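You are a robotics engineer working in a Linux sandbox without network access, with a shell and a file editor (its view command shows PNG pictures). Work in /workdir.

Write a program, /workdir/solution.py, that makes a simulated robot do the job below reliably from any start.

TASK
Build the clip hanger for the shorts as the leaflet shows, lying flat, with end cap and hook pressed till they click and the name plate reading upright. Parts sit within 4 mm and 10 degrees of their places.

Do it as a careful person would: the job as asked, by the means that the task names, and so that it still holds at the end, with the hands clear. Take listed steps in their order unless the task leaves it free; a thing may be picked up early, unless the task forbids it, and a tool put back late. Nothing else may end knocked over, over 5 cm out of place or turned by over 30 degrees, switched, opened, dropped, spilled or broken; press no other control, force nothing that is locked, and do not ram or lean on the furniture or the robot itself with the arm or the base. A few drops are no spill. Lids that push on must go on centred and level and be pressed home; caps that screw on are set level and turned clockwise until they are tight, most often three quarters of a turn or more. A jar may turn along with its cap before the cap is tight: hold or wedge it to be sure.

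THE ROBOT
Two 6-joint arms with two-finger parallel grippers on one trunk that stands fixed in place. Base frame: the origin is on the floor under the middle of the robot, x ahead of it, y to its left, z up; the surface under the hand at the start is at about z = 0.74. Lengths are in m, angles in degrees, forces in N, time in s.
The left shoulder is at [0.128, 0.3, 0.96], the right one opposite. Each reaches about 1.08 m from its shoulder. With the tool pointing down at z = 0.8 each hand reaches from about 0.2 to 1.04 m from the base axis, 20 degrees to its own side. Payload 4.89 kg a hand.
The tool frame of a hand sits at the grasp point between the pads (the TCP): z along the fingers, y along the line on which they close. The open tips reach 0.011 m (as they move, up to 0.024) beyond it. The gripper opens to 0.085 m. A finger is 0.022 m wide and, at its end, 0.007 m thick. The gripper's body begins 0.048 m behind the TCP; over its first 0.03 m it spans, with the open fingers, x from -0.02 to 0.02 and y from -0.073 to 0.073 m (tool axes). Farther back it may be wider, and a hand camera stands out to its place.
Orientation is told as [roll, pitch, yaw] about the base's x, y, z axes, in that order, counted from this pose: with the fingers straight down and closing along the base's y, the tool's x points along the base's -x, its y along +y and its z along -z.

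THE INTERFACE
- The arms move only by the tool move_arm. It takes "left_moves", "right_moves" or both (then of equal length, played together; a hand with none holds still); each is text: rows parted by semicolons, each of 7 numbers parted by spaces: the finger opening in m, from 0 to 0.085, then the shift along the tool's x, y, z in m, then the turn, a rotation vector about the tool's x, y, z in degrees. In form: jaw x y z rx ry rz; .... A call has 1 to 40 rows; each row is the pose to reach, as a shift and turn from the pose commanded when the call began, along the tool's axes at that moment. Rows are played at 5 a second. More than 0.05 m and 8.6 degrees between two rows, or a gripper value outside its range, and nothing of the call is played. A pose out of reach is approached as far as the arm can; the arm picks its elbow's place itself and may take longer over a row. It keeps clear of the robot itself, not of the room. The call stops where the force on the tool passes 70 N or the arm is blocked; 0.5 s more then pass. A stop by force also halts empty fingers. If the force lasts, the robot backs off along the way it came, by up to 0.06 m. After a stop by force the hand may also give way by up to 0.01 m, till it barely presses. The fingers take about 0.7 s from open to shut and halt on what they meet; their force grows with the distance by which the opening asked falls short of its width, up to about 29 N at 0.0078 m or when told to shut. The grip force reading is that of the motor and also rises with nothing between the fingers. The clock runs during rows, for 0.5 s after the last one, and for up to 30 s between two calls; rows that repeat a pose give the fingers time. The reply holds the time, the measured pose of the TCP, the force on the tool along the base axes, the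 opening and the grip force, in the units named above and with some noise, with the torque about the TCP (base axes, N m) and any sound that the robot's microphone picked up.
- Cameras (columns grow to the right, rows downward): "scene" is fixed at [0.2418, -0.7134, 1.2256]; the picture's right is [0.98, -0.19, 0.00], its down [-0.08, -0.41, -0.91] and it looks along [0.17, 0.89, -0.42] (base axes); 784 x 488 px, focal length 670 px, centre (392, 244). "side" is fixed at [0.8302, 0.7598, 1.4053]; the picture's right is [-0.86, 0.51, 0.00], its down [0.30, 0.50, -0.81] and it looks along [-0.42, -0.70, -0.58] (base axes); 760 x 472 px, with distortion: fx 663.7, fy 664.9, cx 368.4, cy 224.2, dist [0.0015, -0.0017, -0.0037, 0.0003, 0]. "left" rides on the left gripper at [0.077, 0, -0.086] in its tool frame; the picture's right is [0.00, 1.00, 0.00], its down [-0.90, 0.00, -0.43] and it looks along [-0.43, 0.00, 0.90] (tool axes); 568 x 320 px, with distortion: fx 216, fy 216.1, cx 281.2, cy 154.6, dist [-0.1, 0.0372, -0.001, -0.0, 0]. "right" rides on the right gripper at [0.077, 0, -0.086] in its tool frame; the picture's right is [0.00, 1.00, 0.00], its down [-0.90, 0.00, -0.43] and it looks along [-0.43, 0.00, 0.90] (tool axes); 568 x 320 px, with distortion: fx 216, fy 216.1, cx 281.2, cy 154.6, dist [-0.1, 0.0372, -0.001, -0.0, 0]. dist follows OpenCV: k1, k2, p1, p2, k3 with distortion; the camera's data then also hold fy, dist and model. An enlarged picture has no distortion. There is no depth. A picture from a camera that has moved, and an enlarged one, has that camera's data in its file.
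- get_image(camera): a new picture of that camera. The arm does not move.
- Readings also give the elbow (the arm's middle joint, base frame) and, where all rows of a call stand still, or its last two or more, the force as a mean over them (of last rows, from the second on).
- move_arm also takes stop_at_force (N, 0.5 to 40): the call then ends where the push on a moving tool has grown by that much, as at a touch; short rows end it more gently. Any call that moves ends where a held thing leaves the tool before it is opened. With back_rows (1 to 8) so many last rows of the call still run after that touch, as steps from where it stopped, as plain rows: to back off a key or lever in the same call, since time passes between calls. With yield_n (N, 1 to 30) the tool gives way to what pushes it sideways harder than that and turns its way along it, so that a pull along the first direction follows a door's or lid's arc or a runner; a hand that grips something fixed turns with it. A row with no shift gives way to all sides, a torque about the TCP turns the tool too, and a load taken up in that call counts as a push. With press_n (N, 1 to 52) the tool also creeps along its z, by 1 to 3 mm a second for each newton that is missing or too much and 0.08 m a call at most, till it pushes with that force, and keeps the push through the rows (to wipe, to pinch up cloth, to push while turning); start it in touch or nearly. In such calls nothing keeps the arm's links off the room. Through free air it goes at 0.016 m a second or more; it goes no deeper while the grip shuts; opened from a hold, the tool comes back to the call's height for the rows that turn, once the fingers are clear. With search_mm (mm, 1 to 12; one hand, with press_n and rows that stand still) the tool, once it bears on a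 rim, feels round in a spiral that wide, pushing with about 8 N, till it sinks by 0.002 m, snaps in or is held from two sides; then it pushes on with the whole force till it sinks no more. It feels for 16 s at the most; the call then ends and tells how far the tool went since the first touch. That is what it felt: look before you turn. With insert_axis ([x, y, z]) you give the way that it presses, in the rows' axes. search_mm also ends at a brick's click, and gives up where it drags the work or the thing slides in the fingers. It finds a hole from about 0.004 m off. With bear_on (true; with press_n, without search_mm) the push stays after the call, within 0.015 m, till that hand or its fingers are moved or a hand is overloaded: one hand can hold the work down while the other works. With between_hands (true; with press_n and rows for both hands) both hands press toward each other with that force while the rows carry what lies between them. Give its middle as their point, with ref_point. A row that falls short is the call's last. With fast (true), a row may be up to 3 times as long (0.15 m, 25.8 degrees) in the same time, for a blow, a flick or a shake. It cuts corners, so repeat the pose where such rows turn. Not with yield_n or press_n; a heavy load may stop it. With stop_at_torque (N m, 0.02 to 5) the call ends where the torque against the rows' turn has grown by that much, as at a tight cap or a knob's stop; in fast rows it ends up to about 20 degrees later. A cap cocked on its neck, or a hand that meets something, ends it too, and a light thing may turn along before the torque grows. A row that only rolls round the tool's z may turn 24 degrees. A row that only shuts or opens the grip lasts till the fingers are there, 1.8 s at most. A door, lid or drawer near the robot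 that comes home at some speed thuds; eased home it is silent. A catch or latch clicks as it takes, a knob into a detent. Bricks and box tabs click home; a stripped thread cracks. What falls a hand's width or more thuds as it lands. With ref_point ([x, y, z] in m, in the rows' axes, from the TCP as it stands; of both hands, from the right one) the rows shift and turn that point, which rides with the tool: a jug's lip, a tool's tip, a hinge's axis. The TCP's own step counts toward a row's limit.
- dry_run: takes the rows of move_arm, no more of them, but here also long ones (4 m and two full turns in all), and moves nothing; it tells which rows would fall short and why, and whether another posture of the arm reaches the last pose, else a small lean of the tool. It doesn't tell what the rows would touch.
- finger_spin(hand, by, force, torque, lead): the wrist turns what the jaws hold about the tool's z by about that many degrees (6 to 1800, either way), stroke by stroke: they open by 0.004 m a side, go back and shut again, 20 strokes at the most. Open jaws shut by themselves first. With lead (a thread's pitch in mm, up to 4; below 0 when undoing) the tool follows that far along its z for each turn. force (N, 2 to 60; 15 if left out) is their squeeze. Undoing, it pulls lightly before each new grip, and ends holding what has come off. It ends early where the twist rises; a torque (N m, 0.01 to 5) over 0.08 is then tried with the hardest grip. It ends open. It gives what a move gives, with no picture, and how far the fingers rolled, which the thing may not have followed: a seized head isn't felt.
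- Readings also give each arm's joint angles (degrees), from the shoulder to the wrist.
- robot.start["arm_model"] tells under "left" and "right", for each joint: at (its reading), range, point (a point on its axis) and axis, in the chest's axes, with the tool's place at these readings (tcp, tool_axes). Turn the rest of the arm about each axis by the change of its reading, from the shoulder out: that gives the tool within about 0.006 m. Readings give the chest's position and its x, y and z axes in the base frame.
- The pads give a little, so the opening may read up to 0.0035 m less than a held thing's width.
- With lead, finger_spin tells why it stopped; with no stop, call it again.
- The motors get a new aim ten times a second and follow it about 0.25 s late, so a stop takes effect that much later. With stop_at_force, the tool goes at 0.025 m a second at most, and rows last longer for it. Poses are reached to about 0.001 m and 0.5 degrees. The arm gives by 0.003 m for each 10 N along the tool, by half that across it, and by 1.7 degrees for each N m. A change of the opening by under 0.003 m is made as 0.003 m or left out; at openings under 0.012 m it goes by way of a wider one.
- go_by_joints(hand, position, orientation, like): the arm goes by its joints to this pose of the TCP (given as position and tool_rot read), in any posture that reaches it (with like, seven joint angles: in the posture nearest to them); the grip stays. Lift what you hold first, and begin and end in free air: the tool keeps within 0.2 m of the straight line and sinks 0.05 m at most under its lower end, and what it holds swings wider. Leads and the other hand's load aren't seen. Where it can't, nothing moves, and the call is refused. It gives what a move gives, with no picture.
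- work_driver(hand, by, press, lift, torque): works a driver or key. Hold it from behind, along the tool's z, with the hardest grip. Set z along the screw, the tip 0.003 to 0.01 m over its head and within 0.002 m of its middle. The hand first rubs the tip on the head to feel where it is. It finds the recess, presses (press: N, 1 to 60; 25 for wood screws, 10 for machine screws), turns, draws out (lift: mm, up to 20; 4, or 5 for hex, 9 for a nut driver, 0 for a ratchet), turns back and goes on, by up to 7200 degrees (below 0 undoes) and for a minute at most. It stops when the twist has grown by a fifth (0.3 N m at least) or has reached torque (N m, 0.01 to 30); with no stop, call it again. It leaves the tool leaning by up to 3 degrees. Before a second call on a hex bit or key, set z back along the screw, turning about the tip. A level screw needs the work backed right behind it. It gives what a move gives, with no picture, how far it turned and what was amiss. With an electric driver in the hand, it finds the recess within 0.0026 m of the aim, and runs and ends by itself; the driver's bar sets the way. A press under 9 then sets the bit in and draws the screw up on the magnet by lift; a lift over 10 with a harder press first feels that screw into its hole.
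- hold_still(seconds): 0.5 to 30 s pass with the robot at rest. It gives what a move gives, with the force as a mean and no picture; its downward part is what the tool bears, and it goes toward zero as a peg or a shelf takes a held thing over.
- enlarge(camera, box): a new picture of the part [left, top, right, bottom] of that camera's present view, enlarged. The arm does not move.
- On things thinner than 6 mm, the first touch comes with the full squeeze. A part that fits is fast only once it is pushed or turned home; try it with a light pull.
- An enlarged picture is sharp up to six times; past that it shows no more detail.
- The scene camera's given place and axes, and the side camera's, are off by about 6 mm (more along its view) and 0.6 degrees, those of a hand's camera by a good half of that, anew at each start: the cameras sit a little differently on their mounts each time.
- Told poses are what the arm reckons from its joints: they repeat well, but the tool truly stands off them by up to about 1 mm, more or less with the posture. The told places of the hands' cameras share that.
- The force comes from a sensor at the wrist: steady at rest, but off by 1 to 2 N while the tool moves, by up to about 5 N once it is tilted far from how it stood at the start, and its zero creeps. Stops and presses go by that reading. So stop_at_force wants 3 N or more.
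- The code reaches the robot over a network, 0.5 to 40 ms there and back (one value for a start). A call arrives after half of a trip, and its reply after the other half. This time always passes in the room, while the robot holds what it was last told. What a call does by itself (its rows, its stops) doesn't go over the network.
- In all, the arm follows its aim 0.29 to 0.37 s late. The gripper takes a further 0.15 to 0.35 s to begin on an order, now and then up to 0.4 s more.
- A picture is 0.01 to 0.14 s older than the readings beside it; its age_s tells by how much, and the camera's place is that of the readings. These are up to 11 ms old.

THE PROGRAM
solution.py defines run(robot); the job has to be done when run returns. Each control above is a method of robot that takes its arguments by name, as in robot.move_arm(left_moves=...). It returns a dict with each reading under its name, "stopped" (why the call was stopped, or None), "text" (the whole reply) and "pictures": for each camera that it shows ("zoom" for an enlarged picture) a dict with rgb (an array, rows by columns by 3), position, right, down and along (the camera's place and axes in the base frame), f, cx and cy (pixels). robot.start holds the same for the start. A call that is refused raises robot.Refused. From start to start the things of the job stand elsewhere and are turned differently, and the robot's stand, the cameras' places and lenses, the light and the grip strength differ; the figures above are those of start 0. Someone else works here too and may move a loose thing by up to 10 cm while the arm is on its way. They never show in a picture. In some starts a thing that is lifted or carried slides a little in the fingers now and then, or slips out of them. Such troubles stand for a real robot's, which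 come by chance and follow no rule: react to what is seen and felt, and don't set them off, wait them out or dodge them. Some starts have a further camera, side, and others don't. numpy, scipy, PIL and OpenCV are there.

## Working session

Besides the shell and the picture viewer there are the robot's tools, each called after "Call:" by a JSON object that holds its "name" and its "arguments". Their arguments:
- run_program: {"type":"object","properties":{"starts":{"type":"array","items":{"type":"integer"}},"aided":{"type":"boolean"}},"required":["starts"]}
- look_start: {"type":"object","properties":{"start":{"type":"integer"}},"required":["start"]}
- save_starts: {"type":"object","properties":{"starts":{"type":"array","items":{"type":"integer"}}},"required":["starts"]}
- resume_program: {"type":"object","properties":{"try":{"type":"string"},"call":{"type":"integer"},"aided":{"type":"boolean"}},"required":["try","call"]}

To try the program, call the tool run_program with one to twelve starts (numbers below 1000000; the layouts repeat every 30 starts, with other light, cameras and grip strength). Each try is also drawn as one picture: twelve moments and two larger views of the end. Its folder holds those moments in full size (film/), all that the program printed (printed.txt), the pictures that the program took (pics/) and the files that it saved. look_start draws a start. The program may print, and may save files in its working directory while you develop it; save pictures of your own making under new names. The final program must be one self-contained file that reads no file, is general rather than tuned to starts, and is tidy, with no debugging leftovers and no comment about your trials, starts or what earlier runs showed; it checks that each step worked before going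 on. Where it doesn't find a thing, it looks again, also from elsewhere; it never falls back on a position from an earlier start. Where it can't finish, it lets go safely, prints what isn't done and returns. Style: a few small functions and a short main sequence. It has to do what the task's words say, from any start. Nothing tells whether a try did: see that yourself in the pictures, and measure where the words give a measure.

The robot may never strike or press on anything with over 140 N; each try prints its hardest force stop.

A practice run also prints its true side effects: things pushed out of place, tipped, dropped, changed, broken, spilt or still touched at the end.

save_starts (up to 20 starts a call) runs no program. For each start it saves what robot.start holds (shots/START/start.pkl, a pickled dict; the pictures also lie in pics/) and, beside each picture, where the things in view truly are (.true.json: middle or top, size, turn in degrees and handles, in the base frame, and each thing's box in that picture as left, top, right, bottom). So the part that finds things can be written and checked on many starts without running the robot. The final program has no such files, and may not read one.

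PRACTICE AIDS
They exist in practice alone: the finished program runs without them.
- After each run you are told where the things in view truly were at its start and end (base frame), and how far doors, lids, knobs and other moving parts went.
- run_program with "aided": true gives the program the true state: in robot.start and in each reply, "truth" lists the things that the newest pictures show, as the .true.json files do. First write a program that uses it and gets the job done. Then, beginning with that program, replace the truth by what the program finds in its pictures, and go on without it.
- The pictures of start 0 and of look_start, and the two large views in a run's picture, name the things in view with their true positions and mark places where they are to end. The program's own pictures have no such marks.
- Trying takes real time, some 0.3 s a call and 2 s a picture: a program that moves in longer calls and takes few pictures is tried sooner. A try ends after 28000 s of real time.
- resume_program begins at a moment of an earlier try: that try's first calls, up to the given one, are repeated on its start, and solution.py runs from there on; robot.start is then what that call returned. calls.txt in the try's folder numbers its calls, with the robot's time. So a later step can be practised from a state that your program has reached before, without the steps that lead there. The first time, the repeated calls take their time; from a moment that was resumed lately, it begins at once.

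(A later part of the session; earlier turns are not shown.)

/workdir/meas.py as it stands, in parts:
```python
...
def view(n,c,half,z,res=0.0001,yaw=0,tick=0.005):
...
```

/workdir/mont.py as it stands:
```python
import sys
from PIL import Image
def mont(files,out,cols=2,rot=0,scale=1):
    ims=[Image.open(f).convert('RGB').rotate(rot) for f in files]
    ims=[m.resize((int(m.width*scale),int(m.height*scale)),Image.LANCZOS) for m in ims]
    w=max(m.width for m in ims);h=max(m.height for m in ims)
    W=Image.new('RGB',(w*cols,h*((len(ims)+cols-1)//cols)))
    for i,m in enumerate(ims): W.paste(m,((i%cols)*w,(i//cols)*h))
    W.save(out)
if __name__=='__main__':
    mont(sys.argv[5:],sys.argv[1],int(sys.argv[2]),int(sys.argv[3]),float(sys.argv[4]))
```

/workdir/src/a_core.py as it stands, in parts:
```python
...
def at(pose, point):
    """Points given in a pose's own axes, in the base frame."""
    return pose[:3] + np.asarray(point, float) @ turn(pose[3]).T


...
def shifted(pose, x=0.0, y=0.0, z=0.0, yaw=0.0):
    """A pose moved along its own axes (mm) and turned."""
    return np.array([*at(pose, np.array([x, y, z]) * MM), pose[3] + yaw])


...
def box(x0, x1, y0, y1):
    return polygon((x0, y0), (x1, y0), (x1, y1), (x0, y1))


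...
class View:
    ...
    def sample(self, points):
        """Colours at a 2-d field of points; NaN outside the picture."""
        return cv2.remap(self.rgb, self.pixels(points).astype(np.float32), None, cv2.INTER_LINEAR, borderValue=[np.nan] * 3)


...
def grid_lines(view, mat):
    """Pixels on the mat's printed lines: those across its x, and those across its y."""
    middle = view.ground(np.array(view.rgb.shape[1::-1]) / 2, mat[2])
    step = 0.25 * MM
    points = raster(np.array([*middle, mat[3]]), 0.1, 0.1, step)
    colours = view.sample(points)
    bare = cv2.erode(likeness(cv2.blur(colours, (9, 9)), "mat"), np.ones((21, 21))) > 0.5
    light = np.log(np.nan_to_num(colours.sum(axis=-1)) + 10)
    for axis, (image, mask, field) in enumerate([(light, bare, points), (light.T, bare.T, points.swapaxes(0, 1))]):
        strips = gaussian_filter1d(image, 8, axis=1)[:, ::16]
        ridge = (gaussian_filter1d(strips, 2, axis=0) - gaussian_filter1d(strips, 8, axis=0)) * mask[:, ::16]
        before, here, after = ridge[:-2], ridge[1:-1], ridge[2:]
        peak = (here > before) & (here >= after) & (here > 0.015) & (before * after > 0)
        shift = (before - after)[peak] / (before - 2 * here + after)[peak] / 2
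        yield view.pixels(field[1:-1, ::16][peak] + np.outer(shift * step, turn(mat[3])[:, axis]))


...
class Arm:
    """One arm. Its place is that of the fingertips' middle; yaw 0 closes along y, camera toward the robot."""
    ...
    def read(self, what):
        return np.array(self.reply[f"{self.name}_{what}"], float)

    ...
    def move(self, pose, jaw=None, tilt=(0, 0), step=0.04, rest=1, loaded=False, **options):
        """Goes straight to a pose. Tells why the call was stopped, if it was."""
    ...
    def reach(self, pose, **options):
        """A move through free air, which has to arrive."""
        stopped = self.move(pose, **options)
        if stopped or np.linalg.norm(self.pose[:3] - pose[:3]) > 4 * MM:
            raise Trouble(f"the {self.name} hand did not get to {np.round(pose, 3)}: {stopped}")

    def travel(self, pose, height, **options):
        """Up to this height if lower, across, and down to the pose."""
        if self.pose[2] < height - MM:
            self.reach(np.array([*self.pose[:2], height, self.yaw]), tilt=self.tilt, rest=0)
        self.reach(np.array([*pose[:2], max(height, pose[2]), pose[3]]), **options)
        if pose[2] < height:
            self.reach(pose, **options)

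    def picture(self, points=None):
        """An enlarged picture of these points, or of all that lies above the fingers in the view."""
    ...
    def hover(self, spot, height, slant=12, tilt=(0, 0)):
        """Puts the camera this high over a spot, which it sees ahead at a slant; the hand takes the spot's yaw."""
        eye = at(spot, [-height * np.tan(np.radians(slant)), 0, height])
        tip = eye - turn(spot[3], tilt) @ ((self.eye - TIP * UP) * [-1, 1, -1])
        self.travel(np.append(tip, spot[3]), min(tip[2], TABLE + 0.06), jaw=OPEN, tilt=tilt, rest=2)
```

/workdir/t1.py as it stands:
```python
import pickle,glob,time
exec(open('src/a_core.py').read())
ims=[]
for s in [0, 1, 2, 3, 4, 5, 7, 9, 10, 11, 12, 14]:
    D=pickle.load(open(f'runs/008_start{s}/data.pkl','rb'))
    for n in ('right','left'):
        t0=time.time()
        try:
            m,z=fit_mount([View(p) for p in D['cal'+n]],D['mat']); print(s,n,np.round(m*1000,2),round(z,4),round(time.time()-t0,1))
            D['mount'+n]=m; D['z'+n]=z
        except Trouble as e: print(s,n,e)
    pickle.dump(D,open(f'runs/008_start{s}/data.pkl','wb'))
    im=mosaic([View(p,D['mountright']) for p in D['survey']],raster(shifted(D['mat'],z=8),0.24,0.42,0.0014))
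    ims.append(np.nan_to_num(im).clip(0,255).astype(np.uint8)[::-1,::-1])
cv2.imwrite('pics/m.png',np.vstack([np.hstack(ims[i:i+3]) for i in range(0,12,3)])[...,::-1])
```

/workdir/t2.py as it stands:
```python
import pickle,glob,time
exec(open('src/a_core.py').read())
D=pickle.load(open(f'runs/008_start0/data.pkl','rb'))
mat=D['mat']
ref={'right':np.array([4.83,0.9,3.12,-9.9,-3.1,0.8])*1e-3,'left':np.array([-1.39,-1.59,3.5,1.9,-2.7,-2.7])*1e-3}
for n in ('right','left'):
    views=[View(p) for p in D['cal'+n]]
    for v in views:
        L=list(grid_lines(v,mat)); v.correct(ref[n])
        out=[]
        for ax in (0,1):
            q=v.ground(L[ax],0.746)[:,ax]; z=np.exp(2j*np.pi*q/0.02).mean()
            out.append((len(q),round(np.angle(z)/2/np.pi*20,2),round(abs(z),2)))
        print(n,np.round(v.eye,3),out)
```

```bash
cd /workdir && sed -i 's/    colours = view.sample(points)\n    bare/XX/' src/a_core.py && python - <<'EOF'
s=open('src/a_core.py').read()
s=s.replace("    colours = view.sample(points)\n    bare","    colours = np.nan_to_num(view.sample(points))\n    bare").replace("np.log(np.nan_to_num(colours.sum(axis=-1)) + 10)","np.log(colours.sum(axis=-1) + 10)")
open('src/a_core.py','w').write(s)
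EOF
python t2.py; python t1.py
```

```text
right [0.371 0.023 1.004] [(401, np.float64(2.08), np.float64(0.78)), (362, np.float64(-0.3), np.float64(0.95))]
right [0.425 0.022 0.913] [(307, np.float64(1.43), np.float64(0.92)), (301, np.float64(-0.55), np.float64(0.94))]
right [0.34  0.024 0.895] [(263, np.float64(1.73), np.float64(0.94)), (269, np.float64(-0.42), np.float64(0.94))]
right [0.412 0.048 0.904] [(287, np.float64(1.29), np.float64(0.93)), (266, np.float64(-0.44), np.float64(0.96))]
right [ 0.403 -0.006  0.903] [(303, np.float64(1.68), np.float64(0.86)), (277, np.float64(-0.17), np.float64(0.99))]
right [ 0.434 -0.013  0.903] [(285, np.float64(1.38), np.float64(0.91)), (297, np.float64(-0.32), np.float64(0.92))]
left [0.369 0.137 1.002] [(386, np.float64(2.54), np.float64(0.73)), (303, np.float64(-1.5), np.float64(0.98))]
left [0.423 0.137 0.913] [(335, np.float64(2.63), np.float64(0.68)), (265, np.float64(-1.62), np.float64(0.91))]
left [0.339 0.136 0.892] [(269, np.float64(2.64), np.float64(0.92)), (245, np.float64(-1.47), np.float64(0.91))]
left [0.408 0.107 0.902] [(262, np.float64(2.55), np.float64(0.83)), (253, np.float64(-1.44), np.float64(0.95))]
left [0.408 0.166 0.902] [(340, np.float64(2.17), np.float64(0.73)), (294, np.float64(-1.76), np.float64(0.97))]
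left [0.441 0.167 0.903] [(320, np.float64(1.78), np.float64(0.91)), (290, np.float64(-1.47), np.float64(0.94))]
0 right [ 4.99  1.43  2.39 -7.28 -2.6  -3.81] 0.7463 1.4
0 left [-0.96 -1.85  3.    0.49 -3.97 -2.49] 0.7465 1.3
1 right [ 3.02  0.28 -1.47  3.92  1.49  3.74] 0.7462 1.3
1 left [ 0.61  0.38  2.6   1.36  2.78 -0.25] 0.7454 1.4
2 right [-0.05  1.07  3.86  0.21 11.26  8.03] 0.746 1.4
2 left [ 3.76 -1.78  3.13  0.19  2.83 -6.59] 0.7458 1.7
3 right [-0.32  1.83  2.3   5.38 -0.05 -1.17] 0.7462 1.8
3 left [ 0.68 -3.32  3.89  0.31  1.3  -1.57] 0.7462 1.4
4 right [-1.7  -1.24 -3.14  8.3   0.97 -0.18] 0.746 1.2
4 left [ 0.71  1.98  8.57 -1.23 -1.1  -0.18] 0.7455 1.2
5 right [-1.95  2.12  6.91  5.01  1.29  7.18] 0.7458 1.2
5 left [-3.38 -1.95  2.88 -3.93  2.48 -2.74] 0.7466 1.2
7 right [-1.71 -1.4   2.59  0.62 11.36  5.03] 0.7459 1.2
7 left [-0.55 -1.18 -1.33 -5.07  4.98 -4.99] 0.7459 1.2
9 right [-2.16  4.96 -2.84  1.06  4.16  2.03] 0.7459 1.2
9 left [ 3.89  1.18  1.18 -0.09 -5.17  8.31] 0.746 1.2
10 right [-0.93 -0.13 -2.25 -0.4   3.04 -4.28] 0.7459 1.3
10 left [ 2.8  -0.84  3.35  3.63  3.91  0.18] 0.7465 1.3
11 right [-2.9  -1.03 -2.31 -0.66 -3.62 -0.51] 0.7461 1.2
11 left [ 2.81 -1.84  5.21 -7.   -0.   -2.81] 0.7464 1.3
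12 right the camera could not be set by the mat's grid
12 left [-2.02 -3.54 -3.69  1.64 -1.12 -3.79] 0.7453 1.9
14 right [-1.16  2.84 -2.8  -6.24 -2.    3.48] 0.7462 1.9
14 left [-1.13  1.98 -8.74  3.12 -2.53  0.37] 0.7454 1.8
```

```bash
cd /workdir && cat > src/t_mech1.py <<'EOF'

def say(tag,A):
    print(tag, A.name, 'pose',np.round(A.pose*[1000,1000,1000,1],1),'F',A.read('force'),'T',A.read('torque'),'w',A.read('width'),A.read('finger_force'),A.reply['stopped'], [l for l in A.reply['text'].split('\n') if 'sound' in l.lower() or 'click' in l.lower()])
def show(robot):
    r=robot.get_image(camera='scene')
    for t in r['truth']:
        if 'board' not in t['name'] and 'leaf' not in t['name']: print('    ',t['name'],t['centre'],t['yaw'],t['tilt'])
def carry(A,src,dst,w,H=0.80):
    A.travel(src,H,jaw=w+0.014); say('down',A)
    A.move(A.pose,jaw=0,rest=4); say('grip',A)
    A.travel(shifted(dst,z=20),H)
    A.move(dst,stop_at_force=4,step=0.005); say('set',A)
    A.move(A.pose,jaw=w+0.008,rest=3); say('open',A)
    A.reach(shifted(A.pose,z=50))
def run(robot):
    L, R = Arm(robot,'left'), Arm(robot,'right')
    Z=0.746
    F=np.array([0.44,0.08,Z,0])
    L.reach(np.array([0.42,0.5,1.0,0]))
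    carry(R,np.array([0.317,0.11,Z+0.003,90]),shifted(F,-40,0,3,90),0.016)
    carry(R,shifted(np.array([0.226,-0.075,Z+0.003,-94]),-17),shifted(F,-67,-123,3),0.022)
    carry(R,np.array([0.41,-0.16,Z+0.003,0]),shifted(F,90,-150,3),0.016)
    R.travel(np.array([0.42,-0.5,1.0,0]),0.9)
    carry(L,shifted(np.array([0.373,0.288,Z+0.003,-73]),-17),shifted(F,-67,123,3),0.022)
    show(robot)
    L.hover(shifted(F,-40,0),0.25); L.picture()
    L.travel(np.array([0.42,0.5,1.0,0]),0.9)
    # rod
    tip=0.06+0.1675
    R.travel(np.array([0.262,tip-0.2,0.759-0.0055,90]),0.80,jaw=0.025); say('rod down',R)
    R.move(R.pose,jaw=0,rest=4); say('grip',R)
    R.reach(shifted(R.pose,z=40),rest=3); say('lifted',R)
    R.travel(shifted(F,-40,-153-200-8,2.5,90),0.79,rest=3); say('aligned',R)
    show(robot)
    for yaw,sl in ((0,0),(0,30),(-90,30)):
        try:
            L.hover(shifted(F,-40,-160,8,yaw),0.16,slant=sl); L.picture(at(shifted(F,-40,-160,8),box(-30,30,-30,30)))
        except Trouble as e: print(e)
    print(R.pose, L.pose)
EOF
cat src/a_core.py src/t_mech1.py > solution.py
```

```text
(no output)
```

Call:
{"name": "run_program", "arguments": {"starts": [0], "aided": true}}

```text
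start 0: the program ran to its end; ended at 103 s after 59 calls; force stops 0; side effects: hanger rod is still touched; picture: runs/009_start0/film.png
truly, at the start (base frame, m): waistband clip middle [0.373, 0.288, 0.754], turned -163.0 degrees; waistband clip middle [0.226, -0.075, 0.754], turned 176.0 degrees; non-slip sleeve middle [0.317, 0.11, 0.754], turned 178.0 degrees; hanger rod middle [0.262, 0.06, 0.759], turned -180.0 degrees; size cube middle [0.41, -0.16, 0.754], turned -90.0 degrees; name plate middle [0.577, -0.215, 0.752], turned 149.0 degrees; rod end cap middle [0.322, 0.33, 0.753], turned 90.0 degrees; swivel hook middle [0.534, 0.32, 0.756], turned -90.0 degrees; wooden hanger frame middle [0.44, 0.08, 0.754], turned -90.0 degrees; clip hanger leaflet middle [0.771, 0.079, 0.873], turned -87.0 degrees; green project board middle [0.432, 0.08, 0.75], turned -90.0 degrees
truly, at the end (base frame, m): waistband clip middle [0.391, 0.203, 0.754], turned -91.0 degrees; waistband clip middle [0.39, -0.043, 0.754], turned -90.0 degrees; non-slip sleeve middle [0.4, 0.08, 0.754], turned 39.0 degrees; hanger rod middle [0.4, -0.248, 0.754], turned 96.0 degrees; size cube middle [0.53, -0.069, 0.754], turned -90.0 degrees; name plate middle [0.577, -0.215, 0.752], turned 149.0 degrees; rod end cap middle [0.322, 0.33, 0.753], turned 90.0 degrees; swivel hook middle [0.534, 0.32, 0.756], turned -90.0 degrees; wooden hanger frame middle [0.44, 0.08, 0.754], turned -90.0 degrees; green project board middle [0.432, 0.08, 0.75], turned -90.0 degrees; clip hanger leaflet middle [0.771, 0.079, 0.873], turned -87.0 degrees
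.1  0.5] T [0.03 0.11 0.01] w 0.0224 28.9 None []
set right pose [373.  -43.1 748.9   0. ] F [ 0.2 -0.3  0.1] T [0.03 0.07 0.  ] w 0.0221 28.6 None []
open right pose [373.  -43.1 748.7   0. ] F [ 0.6 -0.3 -0.6] T [ 0.04  0.1  -0.01] w 0.0304 0.0 None []
down right pose [ 410.  -159.9  748.9    0. ] F [ 0.8 -0.4  0.2] T [0.07 0.12 0.  ] w 0.0304 0.0 None []
grip right pose [ 409.9 -159.9  748.7    0. ] F [ 0.5 -0.1  0. ] T [ 0.02  0.08 -0.01] w 0.0158 28.4 None []
set right pose [530.1 -70.  749.    0. ] F [0.8 0.4 0. ] T [-0.04  0.12  0.01] w 0.0158 29.3 None []
open right pose [530.1 -69.9 749.    0. ] F [0.6 0.3 0. ] T [-0.02  0.09  0.01] w 0.0244 0.0 None []
down left pose [367.9 304.2 748.9 -72.9] F [-0.8  0.1  0.9] T [-0.01 -0.12 -0.01] w 0.0363 0.1 None []
grip left pose [367.8 304.1 748.9 -72.9] F [-1.1  0.2  1. ] T [-0.04 -0.19  0.01] w 0.0221 28.0 None []
set left pose [373.1 203.1 749.    0. ] F [-0.7  0.3  0. ] T [-0.04 -0.1   0.  ] w 0.0221 28.8 None []
open left pose [373.1 203.1 748.9   0. ] F [-0.6  0.3  0.2] T [-0.04 -0.08  0.01] w 0.0304 0.0 None []
     waistband clip [0.391, 0.203, 0.754] -91.0 0
     waistband clip [0.39, -0.043, 0.754] -90.0 0
     non-slip sleeve [0.4, 0.08, 0.754] -179.0 90
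     hanger rod [0.262, 0.061, 0.759] -180.0 90
     size cube [0.53, -0.069, 0.754] -90.0 90
     name plate [0.577, -0.215, 0.752] 149.0 0
     rod end cap [0.322, 0.33, 0.753] 90.0 90
     swivel hook [0.534, 0.32, 0.756] -90.0 90
     wooden hanger frame [0.44, 0.08, 0.754] -90.0 90
rod down right pose [262.   27.6 753.6  90. ] F [ 0.1  0.3 -0.1] T [-0.05  0.01  0.02] w 0.0244 0.0 None []
grip right pose [262.1  27.6 753.6  90. ] F [0.5 0.1 0. ] T [-0.12  0.07  0.  ] w 0.0056 27.6 None []
lifted right pose [262.1  27.6 793.6  90. ] F [ 0.2 -0.5 -1.6] T [ 0.08  0.02 -0.01] w 0.0056 27.1 None []
aligned right pose [ 400.  -281.   748.5   90. ] F [-0.3 -0.3 -1.2] T [ 0.04 -0.02  0.01] w 0.0056 28.0 None []
     waistband clip [0.391, 0.203, 0.754] -91.0 0
     waistband clip [0.39, -0.043, 0.754] -90.0 0
     non-slip sleeve [0.4, 0.08, 0.754] 39.0 90
     hanger rod [0.4, -0.248, 0.754] 91.0 90
     size cube [0.53, -0.069, 0.754] -90.0 90
     name plate [0.577, -0.215, 0.752] 149.0 0
     rod end cap [0.322, 0.33, 0.753] 90.0 90
     swivel hook [0.534, 0.32, 0.756] -90.0 90
     wooden hanger frame [0.44, 0.08, 0.754] -90.0 90
[ 0.39998743 -0.28098743  0.74853001 90.00002618] [ 4.01818450e-01 -6.42447619e-02  8.03970013e-01 -8.99700000e+01]
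```

```bash
cd /workdir && ls runs/009_start0/pics; tail -12 runs/009_start0/calls.txt | cut -c1-200; python mont.py pics/a.png 2 180 1.3 runs/009_start0/pics/*zoom*.png
```

```text
000_left.json
000_left.png
000_right.json
000_right.png
000_scene.json
000_scene.png
000_side.json
000_side.png
051_scene.json
051_scene.png
054_zoom.json
054_zoom.png
066_scene.json
066_scene.png
068_zoom.json
068_zoom.png
071_zoom.json
071_zoom.png
073_zoom.json
073_zoom.png
48 84.6 s move_arm
49 86.3 s move_arm
50 88.0 s move_arm
51 91.1 s move_arm
52 92.8 s move_arm
53 92.8 s get_image
54 97.1 s move_arm
55 97.1 s enlarge
56 98.9 s move_arm
57 98.9 s enlarge
58 102.6 s move_arm
59 102.6 s enlarge
```

View /workdir/runs/009_start0/film.png

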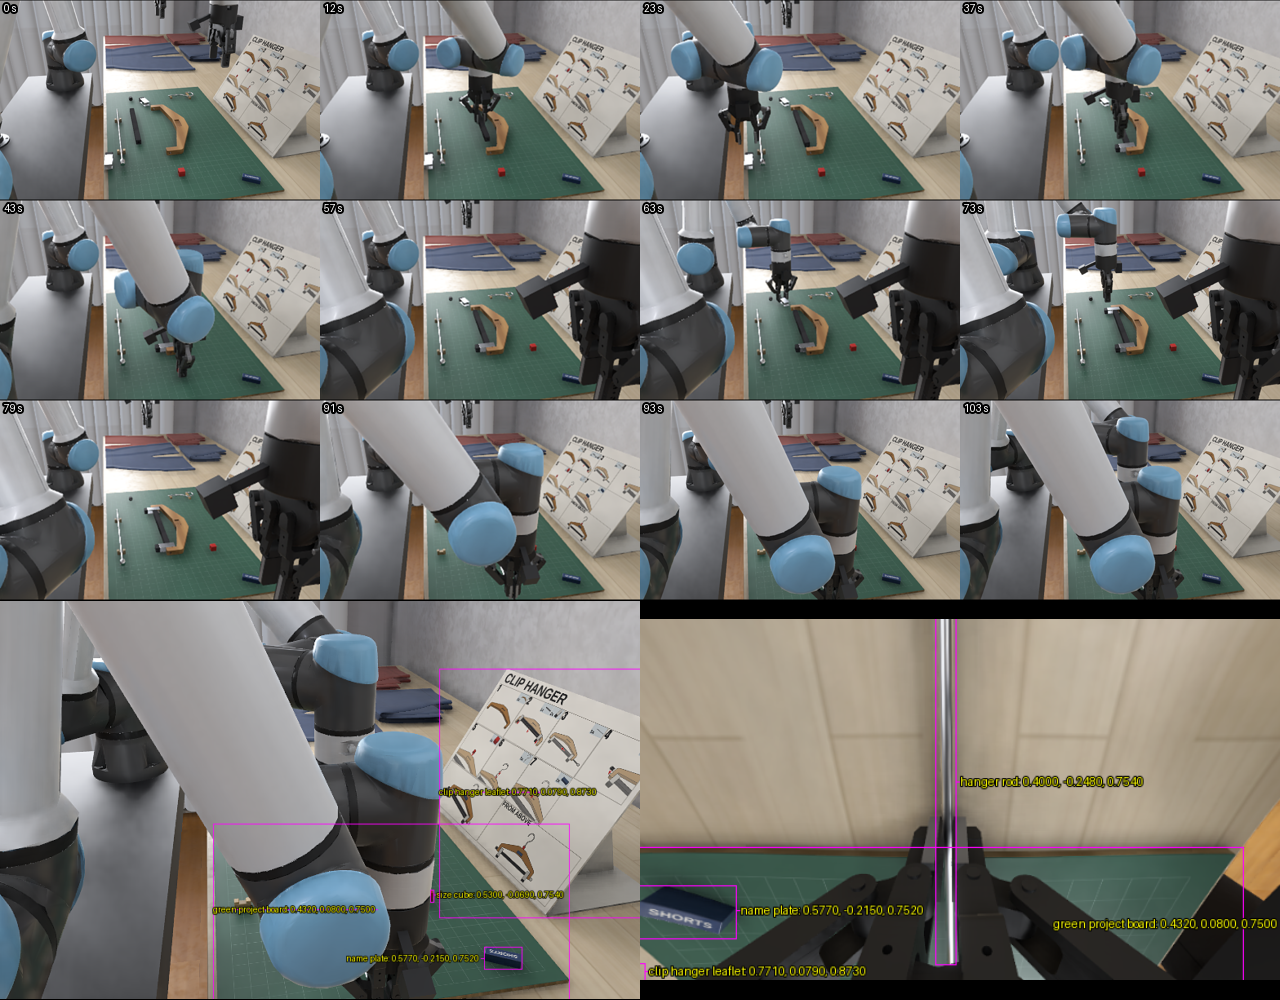

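View /workdir/pics/a.png

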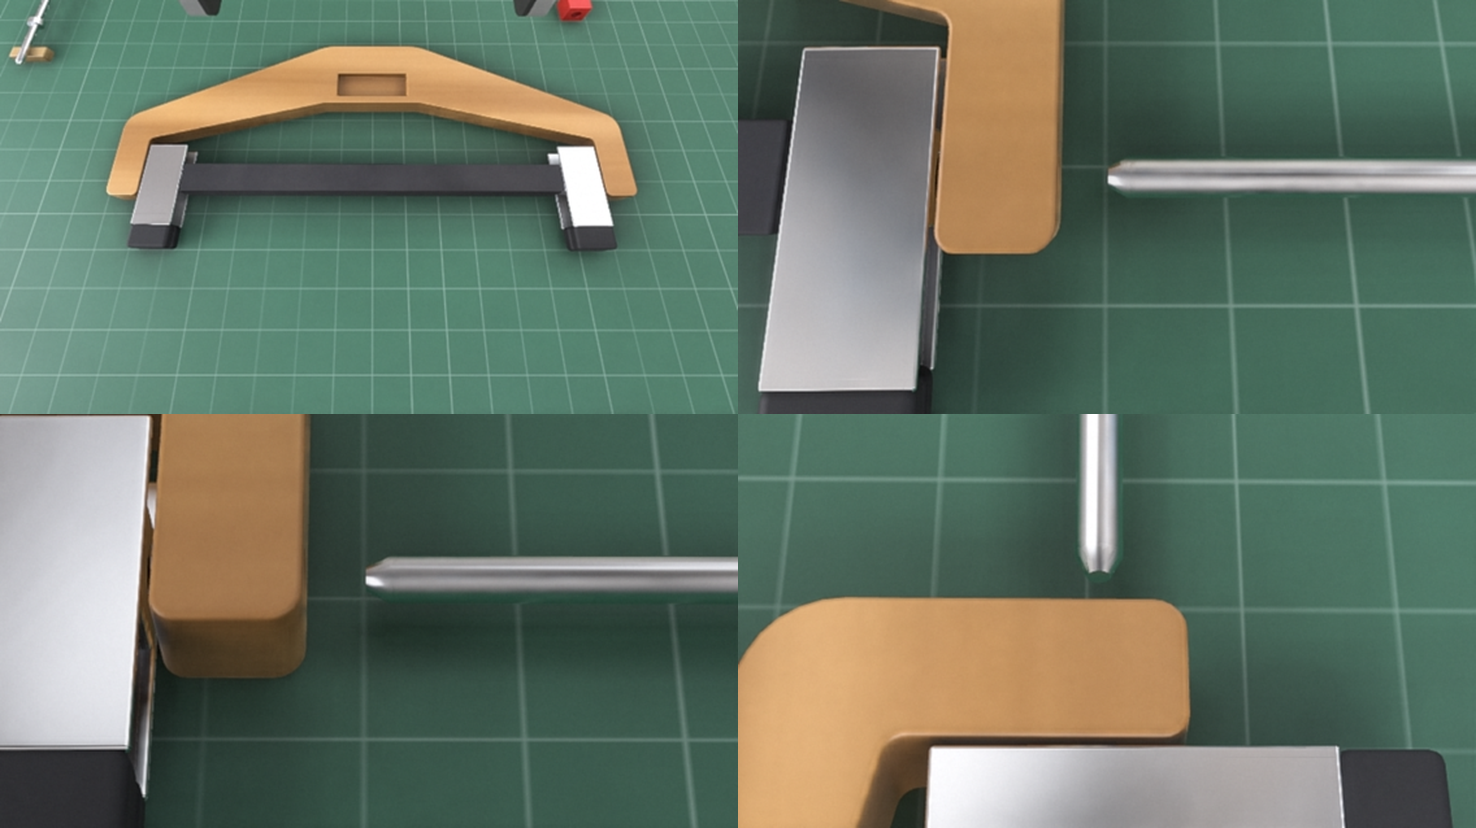

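```bash
cd /workdir && cat > src/t_util.py <<'EOF'

import pickle
def say(tag,A):
    print(tag, A.name, 'pose',np.round(A.pose*[1000,1000,1000,1],1),'F',A.read('force'),'T',A.read('torque'),'w',A.read('width'),A.read('finger_force'),A.reply['stopped'], {k:v for k,v in A.reply.items() if not k.startswith(('left','right','chest','text','truth','pictures','stopped','arm_model'))})
def show(robot):
    r=robot.get_image(camera='scene')
    for t in r['truth']:
        if 'board' not in t['name'] and 'leaf' not in t['name']: print('    ',t['name'],t['centre'],t['yaw'],t['tilt'])
def arms(robot):
    s=pickle.load(open('/workdir/shots/0/start.pkl','rb'))
    s.update({k:v for k,v in robot.start.items() if k!='pictures'})
    class Fake:
        start=s
    out=[]
    for n in ('left','right'):
        A=Arm(Fake,n); A.robot=robot; A.eye=np.array([0.077,0,-0.086]); A.sight=np.array([[0,1,0],[-0.9026,0,-0.4305],[-0.4305,0,0.9026]]).T
        A.jaw=0 if A.read('finger_force')>10 else min(0.085,float(A.read('width'))); out.append(A)
    return out
EOF
cat > src/t_mech2.py <<'EOF'
def run(robot):
    print(robot.start.keys())
    L,R=arms(robot)
    Z=0.746
    F=np.array([0.44,0.08,Z,0])
    L.travel(shifted(F,-20,144,20,0),0.80,jaw=0.0,rest=4); say('over',L)
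    L.move(shifted(F,-20,144,10,0),stop_at_force=8,step=0.003); say('press',L); print(L.reply['text'])
    for v in (-150,-140,-130,-120,-110,-100,-50,0,30):
        s=R.move(shifted(F,-40,v-200,2.5,90),stop_at_force=8,step=0.005,rest=3); say(f'tip {v}',R)
        if s: return
    R.move(R.pose,jaw=0.02,rest=3)
    R.travel(shifted(F,-40,30-326,2.5,90),0.775,jaw=0.028); R.move(R.pose,jaw=0,rest=4); say('regrip',R)
    for v in (100,110,120,130,140,150,158):
        s=R.move(shifted(F,-40,v-328,2.5,90),stop_at_force=8,step=0.005,rest=3); say(f'tip {v}',R)
        if s: return
    s=R.move(shifted(F,-40,170-328,2.5,90),stop_at_force=5,step=0.002,rest=3); say(f'home',R)
    show(robot)
    L.reach(shifted(L.pose,z=40))
    L.hover(shifted(F,-40,160,8,0),0.16,slant=0); L.picture(at(shifted(F,-40,160,8),box(-30,30,-30,30)))
    R.picture()
EOF
cat src/a_core.py src/t_util.py src/t_mech2.py > solution.py
```

```text
(no output)
```

Call:
{"name": "resume_program", "arguments": {"try": "009_start0", "call": 58, "aided": true}}

```text
start 0: the program ran to its end; ended at 156 s after 30 calls; force stops 0; side effects: hanger rod is still touched; picture: runs/010_start0/film.png
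truly, at the start (base frame, m): waistband clip middle [0.373, 0.288, 0.754], turned -163.0 degrees; waistband clip middle [0.226, -0.075, 0.754], turned 176.0 degrees; non-slip sleeve middle [0.317, 0.11, 0.754], turned 178.0 degrees; hanger rod middle [0.262, 0.06, 0.759], turned -180.0 degrees; size cube middle [0.41, -0.16, 0.754], turned -90.0 degrees; name plate middle [0.577, -0.215, 0.752], turned 149.0 degrees; rod end cap middle [0.322, 0.33, 0.753], turned 90.0 degrees; swivel hook middle [0.534, 0.32, 0.756], turned -90.0 degrees; wooden hanger frame middle [0.44, 0.08, 0.754], turned -90.0 degrees; clip hanger leaflet middle [0.771, 0.079, 0.873], turned -87.0 degrees; green project board middle [0.432, 0.08, 0.75], turned -90.0 degrees
truly, at the end (base frame, m): waistband clip middle [0.39, 0.203, 0.754], turned -90.0 degrees; waistband clip middle [0.39, -0.041, 0.754], turned -90.0 degrees; non-slip sleeve middle [0.4, 0.081, 0.754], turned -97.0 degrees; hanger rod middle [0.4, 0.076, 0.754], turned -172.0 degrees; size cube middle [0.53, -0.069, 0.754], turned -90.0 degrees; name plate middle [0.577, -0.215, 0.752], turned 149.0 degrees; rod end cap middle [0.322, 0.33, 0.753], turned 90.0 degrees; swivel hook middle [0.534, 0.32, 0.756], turned -90.0 degrees; green project board middle [0.432, 0.08, 0.75], turned -90.0 degrees; wooden hanger frame middle [0.44, 0.083, 0.754], turned -90.0 degrees; clip hanger leaflet middle [0.771, 0.079, 0.873], turned -87.0 degrees
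30 right pose [ 400.  -249.9  748.5   90. ] F [ 0.4 -0.2 -1.1] T [0.02 0.05 0.  ] w 0.0056 27.5 None {'t': 115.5}
tip -120 right pose [ 400.1 -240.   748.4   90. ] F [ 0.1 -0.5 -1.6] T [0.07 0.01 0.  ] w 0.0056 27.5 None {'t': 117.2}
tip -110 right pose [ 400.1 -230.   748.6   90. ] F [ 0.4 -0.3 -1.5] T [0.05 0.05 0.  ] w 0.0056 27.1 None {'t': 118.9}
tip -100 right pose [ 400.1 -219.8  748.4   90. ] F [ 0.8 -0.1 -0.9] T [0.03 0.12 0.  ] w 0.0056 27.1 None {'t': 120.6}
tip -50 right pose [ 400.  -170.2  748.5   90. ] F [-0.1 -0.5 -1. ] T [ 0.07 -0.01 -0.01] w 0.0056 27.3 None {'t': 123.9}
tip 0 right pose [ 400.  -119.9  748.4   90. ] F [ 0.5 -0.3 -1.6] T [0.03 0.06 0.  ] w 0.0056 27.1 None {'t': 127.4}
tip 30 right pose [399.9 -90.1 748.5  90. ] F [ 0.3 -0.4 -1. ] T [0.05 0.06 0.01] w 0.0056 28.0 None {'t': 129.9}
regrip right pose [ 400.1 -216.1  748.7   90. ] F [ 0.1 -0.1 -0.5] T [0.02 0.03 0.01] w 0.0139 28.9 None {'t': 136.8}
tip 100 right pose [ 400.  -148.1  748.5   90. ] F [ 0.5 -0.5  0. ] T [-0.08  0.06  0.01] w 0.0139 28.6 None {'t': 140.9}
tip 110 right pose [ 399.8 -138.   748.5   90. ] F [ 0.1 -0.4 -0.5] T [-0.11  0.02 -0.01] w 0.0139 28.6 None {'t': 142.8}
tip 120 right pose [ 399.9 -128.   748.5   90. ] F [ 0.3 -0.4 -0.5] T [-0.04  0.08  0.  ] w 0.0139 28.6 None {'t': 144.5}
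tip 130 right pose [ 399.9 -117.9  748.5   90. ] F [ 0.1  0.  -0.7] T [-0.07  0.02 -0.01] w 0.0139 28.1 None {'t': 146.4}
tip 140 right pose [ 400.  -108.   748.5   90. ] F [ 0.5  0.1 -0.5] T [-0.07  0.03  0.01] w 0.0139 28.9 None {'t': 148.1}
tip 150 right pose [400.  -97.9 748.5  90. ] F [ 1.  -0.1 -0.3] T [-0.1   0.14  0.  ] w 0.0139 29.3 None {'t': 150.0}
tip 158 right pose [399.9 -90.  748.5  90. ] F [ 0.7 -0.1 -0.4] T [-0.08  0.08 -0.01] w 0.0139 28.8 None {'t': 151.7}
home right pose [400.1 -82.3 748.5  90. ] F [ 1.3  0.7 -0.5] T [-0.08  0.21  0.  ] w 0.0139 29.0 stopped in row 6 (right hand): the force on the tool changed by as much as was asked; the commanded pose now lies on the row's line, as far along as the tool got {'t': 153.5}
     waistband clip [0.39, 0.203, 0.754] -90.0 0
     waistband clip [0.39, -0.041, 0.754] -90.0 0
     non-slip sleeve [0.4, 0.081, 0.754] -160.0 90
     hanger rod [0.4, 0.077, 0.753] -176.0 90
     size cube [0.53, -0.069, 0.754] -90.0 90
     name plate [0.577, -0.215, 0.752] 149.0 0
     rod end cap [0.322, 0.33, 0.753] 90.0 90
     swivel hook [0.534, 0.32, 0.756] -90.0 90
     wooden hanger frame [0.44, 0.083, 0.754] -90.0 90
```

```bash
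cd /workdir && head -40 runs/010_start0/printed.txt | cut -c1-400; python mont.py pics/a.png 2 180 1.3 runs/010_start0/pics/*zoom*.png; tail -8 runs/010_start0/calls.txt
```

```text
dict_keys(['stopped', 'text', 't', 'left_position', 'left_tool_rot', 'left_force', 'left_mean force', 'left_torque', 'left_width', 'left_finger_force', 'left_joint angles', 'left_elbow', 'right_position', 'right_tool_rot', 'right_force', 'right_mean force', 'right_torque', 'right_width', 'right_finger_force', 'right_joint angles', 'right_elbow', "left joints allow a turn about the tool's z of", 'c
over left pose [420.2 223.9 765.9  -0. ] F [-0.2 -0.1  0.4] T [ 0.   -0.03 -0.01] w 0.0 23.9 None {'t': 108.4}
press left pose [ 4.207e+02  2.237e+02  7.618e+02 -1.000e-01] F [-0.2 -0.1  0.6] T [ 0.02 -0.05  0.  ] w 0.0 23.3 stopped in row 5 (left hand): the force on the tool changed by as much as was asked; the commanded pose now lies on the row's line, as far along as the tool got {'t': 109.9}
t: 109.9
left_position: [0.4207, 0.2238, 0.7858]
left_tool_rot: [-0.2, -0.1, -0.1]
left_force: [-0.2, -0.1, 0.6]
left_torque: [0.02, -0.05, 0.0]
left_width: 0.0
left_finger_force: 23.3
left_joint angles: [9.4, 13.8, 0.0, 137.9, 151.8, 89.8, 9.3]
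left_elbow: [0.159, 0.397, 1.3731]
right_position: [0.4, -0.2809, 0.7727]
right_tool_rot: [0.1, -0.1, 90.0]
right_force: [-0.3, 0.0, -1.5]
right_torque: [-0.01, -0.03, 0.01]
right_width: 0.0056
right_finger_force: 27.3
right_joint angles: [0.7, 12.1, 0.0, 144.9, 156.8, 89.9, -89.3]
right_elbow: [0.1491, -0.412, 1.3759]
left joints allow a turn about the tool's z of: [180.0, -160.0]
chest position: [-0.0, 0.0001, 0.9599]
chest axes: [[1.0, 0.0, 0.0], [0.0, 1.0, 0.0], [0.0, 0.0, 1.0]]
stopped in row 5 (left hand): the force on the tool changed by as much as was asked; the commanded pose now lies on the row's line, as far along as the tool got
tip -150 right pose [ 399.9 -270.1  748.4   90. ] F [-0.2 -0.3 -1.6] T [ 0.04 -0.04 -0.01] w 0.0056 27.4 None {'t': 111.8}
tip -140 right pose [ 400.  -260.1  748.5   90. ] F [-0.2 -0.4 -0.9] T [ 0.05 -0.03  0.  ] w 0.0056 27.2 None {'t': 113.7}
tip -130 right pose [ 400.  -249.9  748.5   90. ] F [ 0.4 -0.2 -1.1] T [0.02 0.05 0.  ] w 0.0056 27.5 None {'t': 115.5}
tip -120 right pose [ 400.1 -240.   748.4   90. ] F [ 0.1 -0.5 -1.6] T [0.07 0.01 0.  ] w 0.0056 27.5 None {'t': 117.2}
tip -110 right pose [ 400.1 -230.   748.6   90. ] F [ 0.4 -0.3 -1.5] T [0.05 0.05 0.  ] w 0.0056 27.1 None {'t': 118.9}
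tip -100 right pose [ 400.1 -219.8  748.4   90. ] F [ 0.8 -0.1 -0.9] T [0.03 0.12 0.  ] w 0.0056 27.1 None {'t': 120.6}
tip -50 right pose [ 400.  -170.2  748.5   90. ] F [-0.1 -0.5 -1. ] T [ 0.07 -0.01 -0.01] w 0.0056 27.3 None {'t': 123.9}
tip 0 right pose [ 400.  -119.9  748.4   90. ] F [ 0.5 -0.3 -1.6] T [0.03 0.06 0.  ] w 0.0056 27.1 None {'t': 127.4}
tip 30 right pose [399.9 -90.1 748.5  90. ] F [ 0.3 -0.4 -1. ] T [0.05 0.06 0.01] w 0.0056 28.0 None {'t': 129.9}
regrip right pose [ 400.1 -216.1  748.7   90. ] F [ 0.1 -0.1 -0.5] T [0.02 0.03 0.01] w 0.0139 28.9 None {'t': 136.8}
tip 100 right pose [ 400.  -148.1  748.5   90. ] F [ 0.5 -0.5  0. ] T [-0.08  0.06  0.01] w 0.0139 28.6 None {'t': 140.9}
tip 110 right pose [ 399.8 -138.   748.5   90. ] F [ 0.1 -0.4 -0.5] T [-0.11  0.02 -0.01] w 0.0139 28.6 None {'t': 142.8}
tip 120 right pose [ 399.9 -128.   748.5   90. ] F [ 0.3 -0.4 -0.5] T [-0.04  0.08  0.  ] w 0.0139 28.6 None {'t': 144.5}
tip 130 right pose [ 399.9 -117.9  748.5   90. ] F [ 0.1  0.  -0.7] T [-0.07  0.02 -0.01] w 0.0139 28.1 None {'t': 146.4}
tip 140 right pose [ 400.  -108.   748.5   90. ] F [ 0.5  0.1 -0.5] T [-0.07  0.03  0.01] w 0.0139 28.9 None {'t': 148.1}
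tip 150 right pose [400.  -97.9 748.5  90. ] F [ 1.  -0.1 -0.3] T [-0.1   0.14  0.  ] w 0.0139 29.3 None {'t': 150.0}
81 150.0 s move_arm
82 151.7 s move_arm
83 153.5 s move_arm
84 153.5 s get_image
85 154.8 s move_arm
86 156.3 s move_arm
87 156.3 s enlarge
88 156.4 s enlarge
```

View /workdir/pics/a.png

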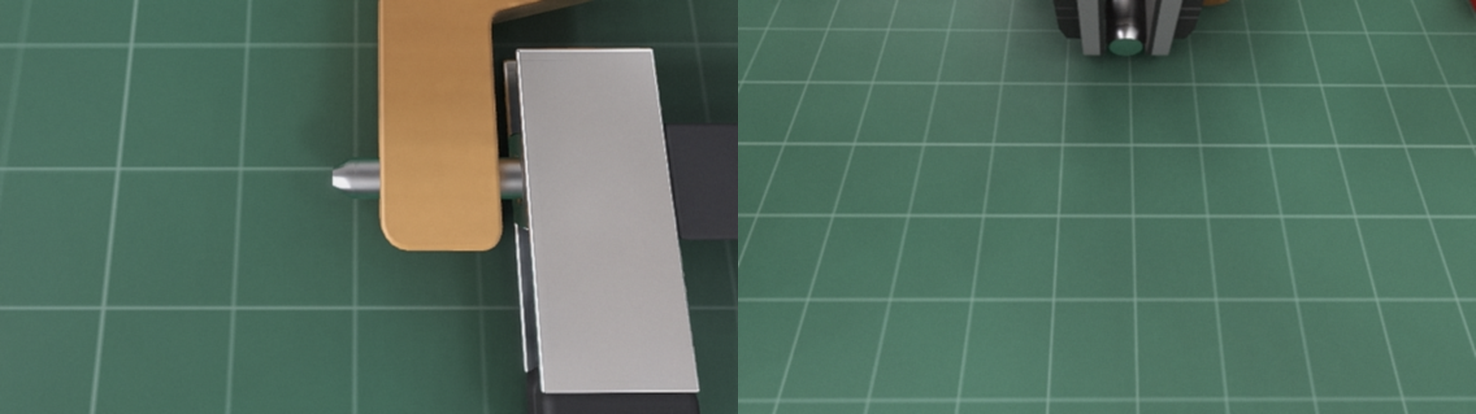

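```bash
cd /workdir && cat > src/t_mech3.py <<'EOF'
def run(robot):
    L,R=arms(robot)
    Z=0.746
    F=np.array([0.44,0.083,Z,0])
    L.travel(shifted(F,-20,144,18,0),0.80,jaw=0.0,rest=4); say('over',L)
    L.move(L.pose,press_n=12,bear_on=True,rest=6); say('press',L); print(L.reply['text'][-300:])
    R.move(R.pose,jaw=0.025,rest=3)
    R.travel(shifted(F,-40,-153-18-11-8,2.5,90),0.775,jaw=0.0,rest=3); say('behind',R); say('',L)
    R.move(shifted(F,-40,-153-18-11+3,2.5,90),stop_at_force=4,step=0.002); say('home',R)
    L.reply=R.reply; say('left',L)
    L.move(shifted(L.pose,z=30),jaw=0.03); say('left up',L)
    show(robot)
    cap=np.array([0.322,0.33,Z,90])
    L.travel(shifted(cap,4,0,2),0.79,jaw=0.03); L.picture(at(cap,box(-30,30,-30,30)))
    L.move(L.pose,jaw=0,rest=4); say('grip',L)
    L.travel(shifted(F,-40,153+11+5+13.5,3.2,90),0.78,rest=2); L.picture(at(shifted(F,-40,160,8),box(-30,30,-30,30)))
    for v in (16,12,10,8,6,4,2,0,-2,-4,-6,-8):
        s=L.move(shifted(F,-40,153+13.5+v,3.2,90),step=0.002,rest=2,loaded=True); say(f'cap {v}',L); print('     R',L.reply['right_force'],L.reply['right_position'],L.reply['left_position'], L.reply['text'].split('\n')[-1][:200])
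        if abs(L.read('force')[1])>28: break
    L.picture(at(shifted(F,-40,160,8),box(-30,30,-30,30)))
    show(robot)
EOF
cat src/a_core.py src/t_util.py src/t_mech3.py > solution.py
```

```text
(no output)
```

Call:
{"name": "resume_program", "arguments": {"try": "010_start0", "call": 86, "aided": true}}

```text
start 0: the program ran to its end; ended at 201 s after 33 calls; force stops 0; side effects: hanger rod is still touched; hanger end is still touched; picture: runs/011_start0/film.png
truly, at the start (base frame, m): waistband clip middle [0.373, 0.288, 0.754], turned -163.0 degrees; waistband clip middle [0.226, -0.075, 0.754], turned 176.0 degrees; non-slip sleeve middle [0.317, 0.11, 0.754], turned 178.0 degrees; hanger rod middle [0.262, 0.06, 0.759], turned -180.0 degrees; size cube middle [0.41, -0.16, 0.754], turned -90.0 degrees; name plate middle [0.577, -0.215, 0.752], turned 149.0 degrees; rod end cap middle [0.322, 0.33, 0.753], turned 90.0 degrees; swivel hook middle [0.534, 0.32, 0.756], turned -90.0 degrees; wooden hanger frame middle [0.44, 0.08, 0.754], turned -90.0 degrees; clip hanger leaflet middle [0.771, 0.079, 0.873], turned -87.0 degrees; green project board middle [0.432, 0.08, 0.75], turned -90.0 degrees
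truly, at the end (base frame, m): waistband clip middle [0.39, 0.204, 0.754], turned -90.0 degrees; waistband clip middle [0.39, -0.041, 0.754], turned -90.0 degrees; non-slip sleeve middle [0.4, 0.081, 0.754], turned -110.0 degrees; hanger rod middle [0.4, 0.077, 0.754], turned -125.0 degrees; size cube middle [0.53, -0.069, 0.754], turned -90.0 degrees; name plate middle [0.577, -0.215, 0.752], turned 149.0 degrees; rod end cap middle [0.401, 0.243, 0.755], turned -173.0 degrees; swivel hook middle [0.534, 0.32, 0.756], turned -90.0 degrees; green project board middle [0.432, 0.08, 0.75], turned -90.0 degrees; wooden hanger frame middle [0.441, 0.08, 0.754], turned -90.0 degrees; clip hanger leaflet middle [0.771, 0.079, 0.873], turned -87.0 degrees
t axes: [[1.0, 0.0, 0.0], [0.0, 1.0, 0.0], [0.0, 0.0, 1.0]]
cap 6 left pose [400.  255.5 749.2  90. ] F [ 0.2  0.  -0.2] T [ 0.   -0.01  0.  ] w 0.0152 28.7 None {'t': 190.8}
     R [0.8, -0.3, -0.2] [0.3998, -0.0979, 0.7727] [0.3997, 0.2557, 0.7725] chest axes: [[1.0, 0.0, 0.0], [0.0, 1.0, 0.0], [0.0, 0.0, 1.0]]
cap 4 left pose [400.  253.5 749.2  90. ] F [-0.1  0.1 -0.5] T [-0.02 -0.01 -0.01] w 0.0152 28.7 None {'t': 192.2}
     R [0.8, -0.3, -0.3] [0.3998, -0.0978, 0.7727] [0.4003, 0.2533, 0.7726] chest axes: [[1.0, 0.0, 0.0], [0.0, 1.0, 0.0], [0.0, 0.0, 1.0]]
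cap 2 left pose [400.  251.5 749.2  90. ] F [ 0.1  0.6 -0.7] T [ 0.04  0.01 -0.02] w 0.0152 29.0 None {'t': 193.7}
     R [0.4, -0.8, -0.5] [0.3998, -0.098, 0.7727] [0.4, 0.2518, 0.7731] chest axes: [[1.0, 0.0, 0.0], [0.0, 1.0, 0.0], [0.0, 0.0, 1.0]]
cap 0 left pose [400.  249.5 749.2  90. ] F [-0.2  4.1 -0.7] T [ 0.05 -0.07 -0.03] w 0.0152 29.2 None {'t': 195.2}
     R [0.3, -3.5, -0.1] [0.3998, -0.0987, 0.7727] [0.3999, 0.2508, 0.773] chest axes: [[1.0, 0.0, 0.0], [0.0, 1.0, 0.0], [0.0, 0.0, 1.0]]
cap -2 left pose [400.  247.5 749.2  90. ] F [0.  8.6 0. ] T [ 0.07 -0.04 -0.02] w 0.0152 28.6 None {'t': 196.7}
     R [0.5, -7.1, 0.4] [0.4, -0.0998, 0.7726] [0.4001, 0.2497, 0.7729] chest axes: [[1.0, 0.0, 0.0], [0.0, 1.0, 0.0], [0.0, 0.0, 1.0]]
cap -4 left pose [400.  245.5 749.2  90. ] F [-0.2 11.4 -0.1] T [ 0.14 -0.02 -0.02] w 0.0152 28.7 None {'t': 198.2}
     R [0.5, -9.4, 0.9] [0.3999, -0.1004, 0.7727] [0.4009, 0.2487, 0.7729] chest axes: [[1.0, 0.0, 0.0], [0.0, 1.0, 0.0], [0.0, 0.0, 1.0]]
cap -6 left pose [400.  243.5 749.2  90. ] F [-1.  11.8 -0.7] T [ 0.28 -0.09 -0.05] w 0.0152 28.8 None {'t': 199.7, 'heard': 'snap'}
     R [0.7, -10.4, 1.4] [0.4, -0.1008, 0.7727] [0.4001, 0.2476, 0.7727] heard: snap
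cap -8 left pose [400.  241.5 749.2  90. ] F [-0.5 16.   0.1] T [ 0.21 -0.02 -0.05] w 0.0155 28.5 None {'t': 201.2}
     R [0.9, -13.1, 1.5] [0.3999, -0.1018, 0.7728] [0.4006, 0.2463, 0.7727] chest axes: [[1.0, 0.0, 0.0], [0.0, 1.0, -0.0001], [0.0, 0.0001, 1.0]]
     waistband clip [0.39, 0.204, 0.754] -90.0 0
     waistband clip [0.39, -0.041, 0.754] -90.0 0
     non-slip sleeve [0.4, 0.081, 0.754] -109.0 90
     hanger rod [0.4, 0.077, 0.754] -125.0 90
     size cube [0.53, -0.069, 0.754] -90.0 90
     name plate [0.577, -0.215, 0.752] 149.0 0
     rod end cap [0.401, 0.243, 0.755] -173.0 90
     swivel hook [0.534, 0.32, 0.756] -90.0 90
     wooden hanger frame [0.441, 0.08, 0.754] -90.0 90
```

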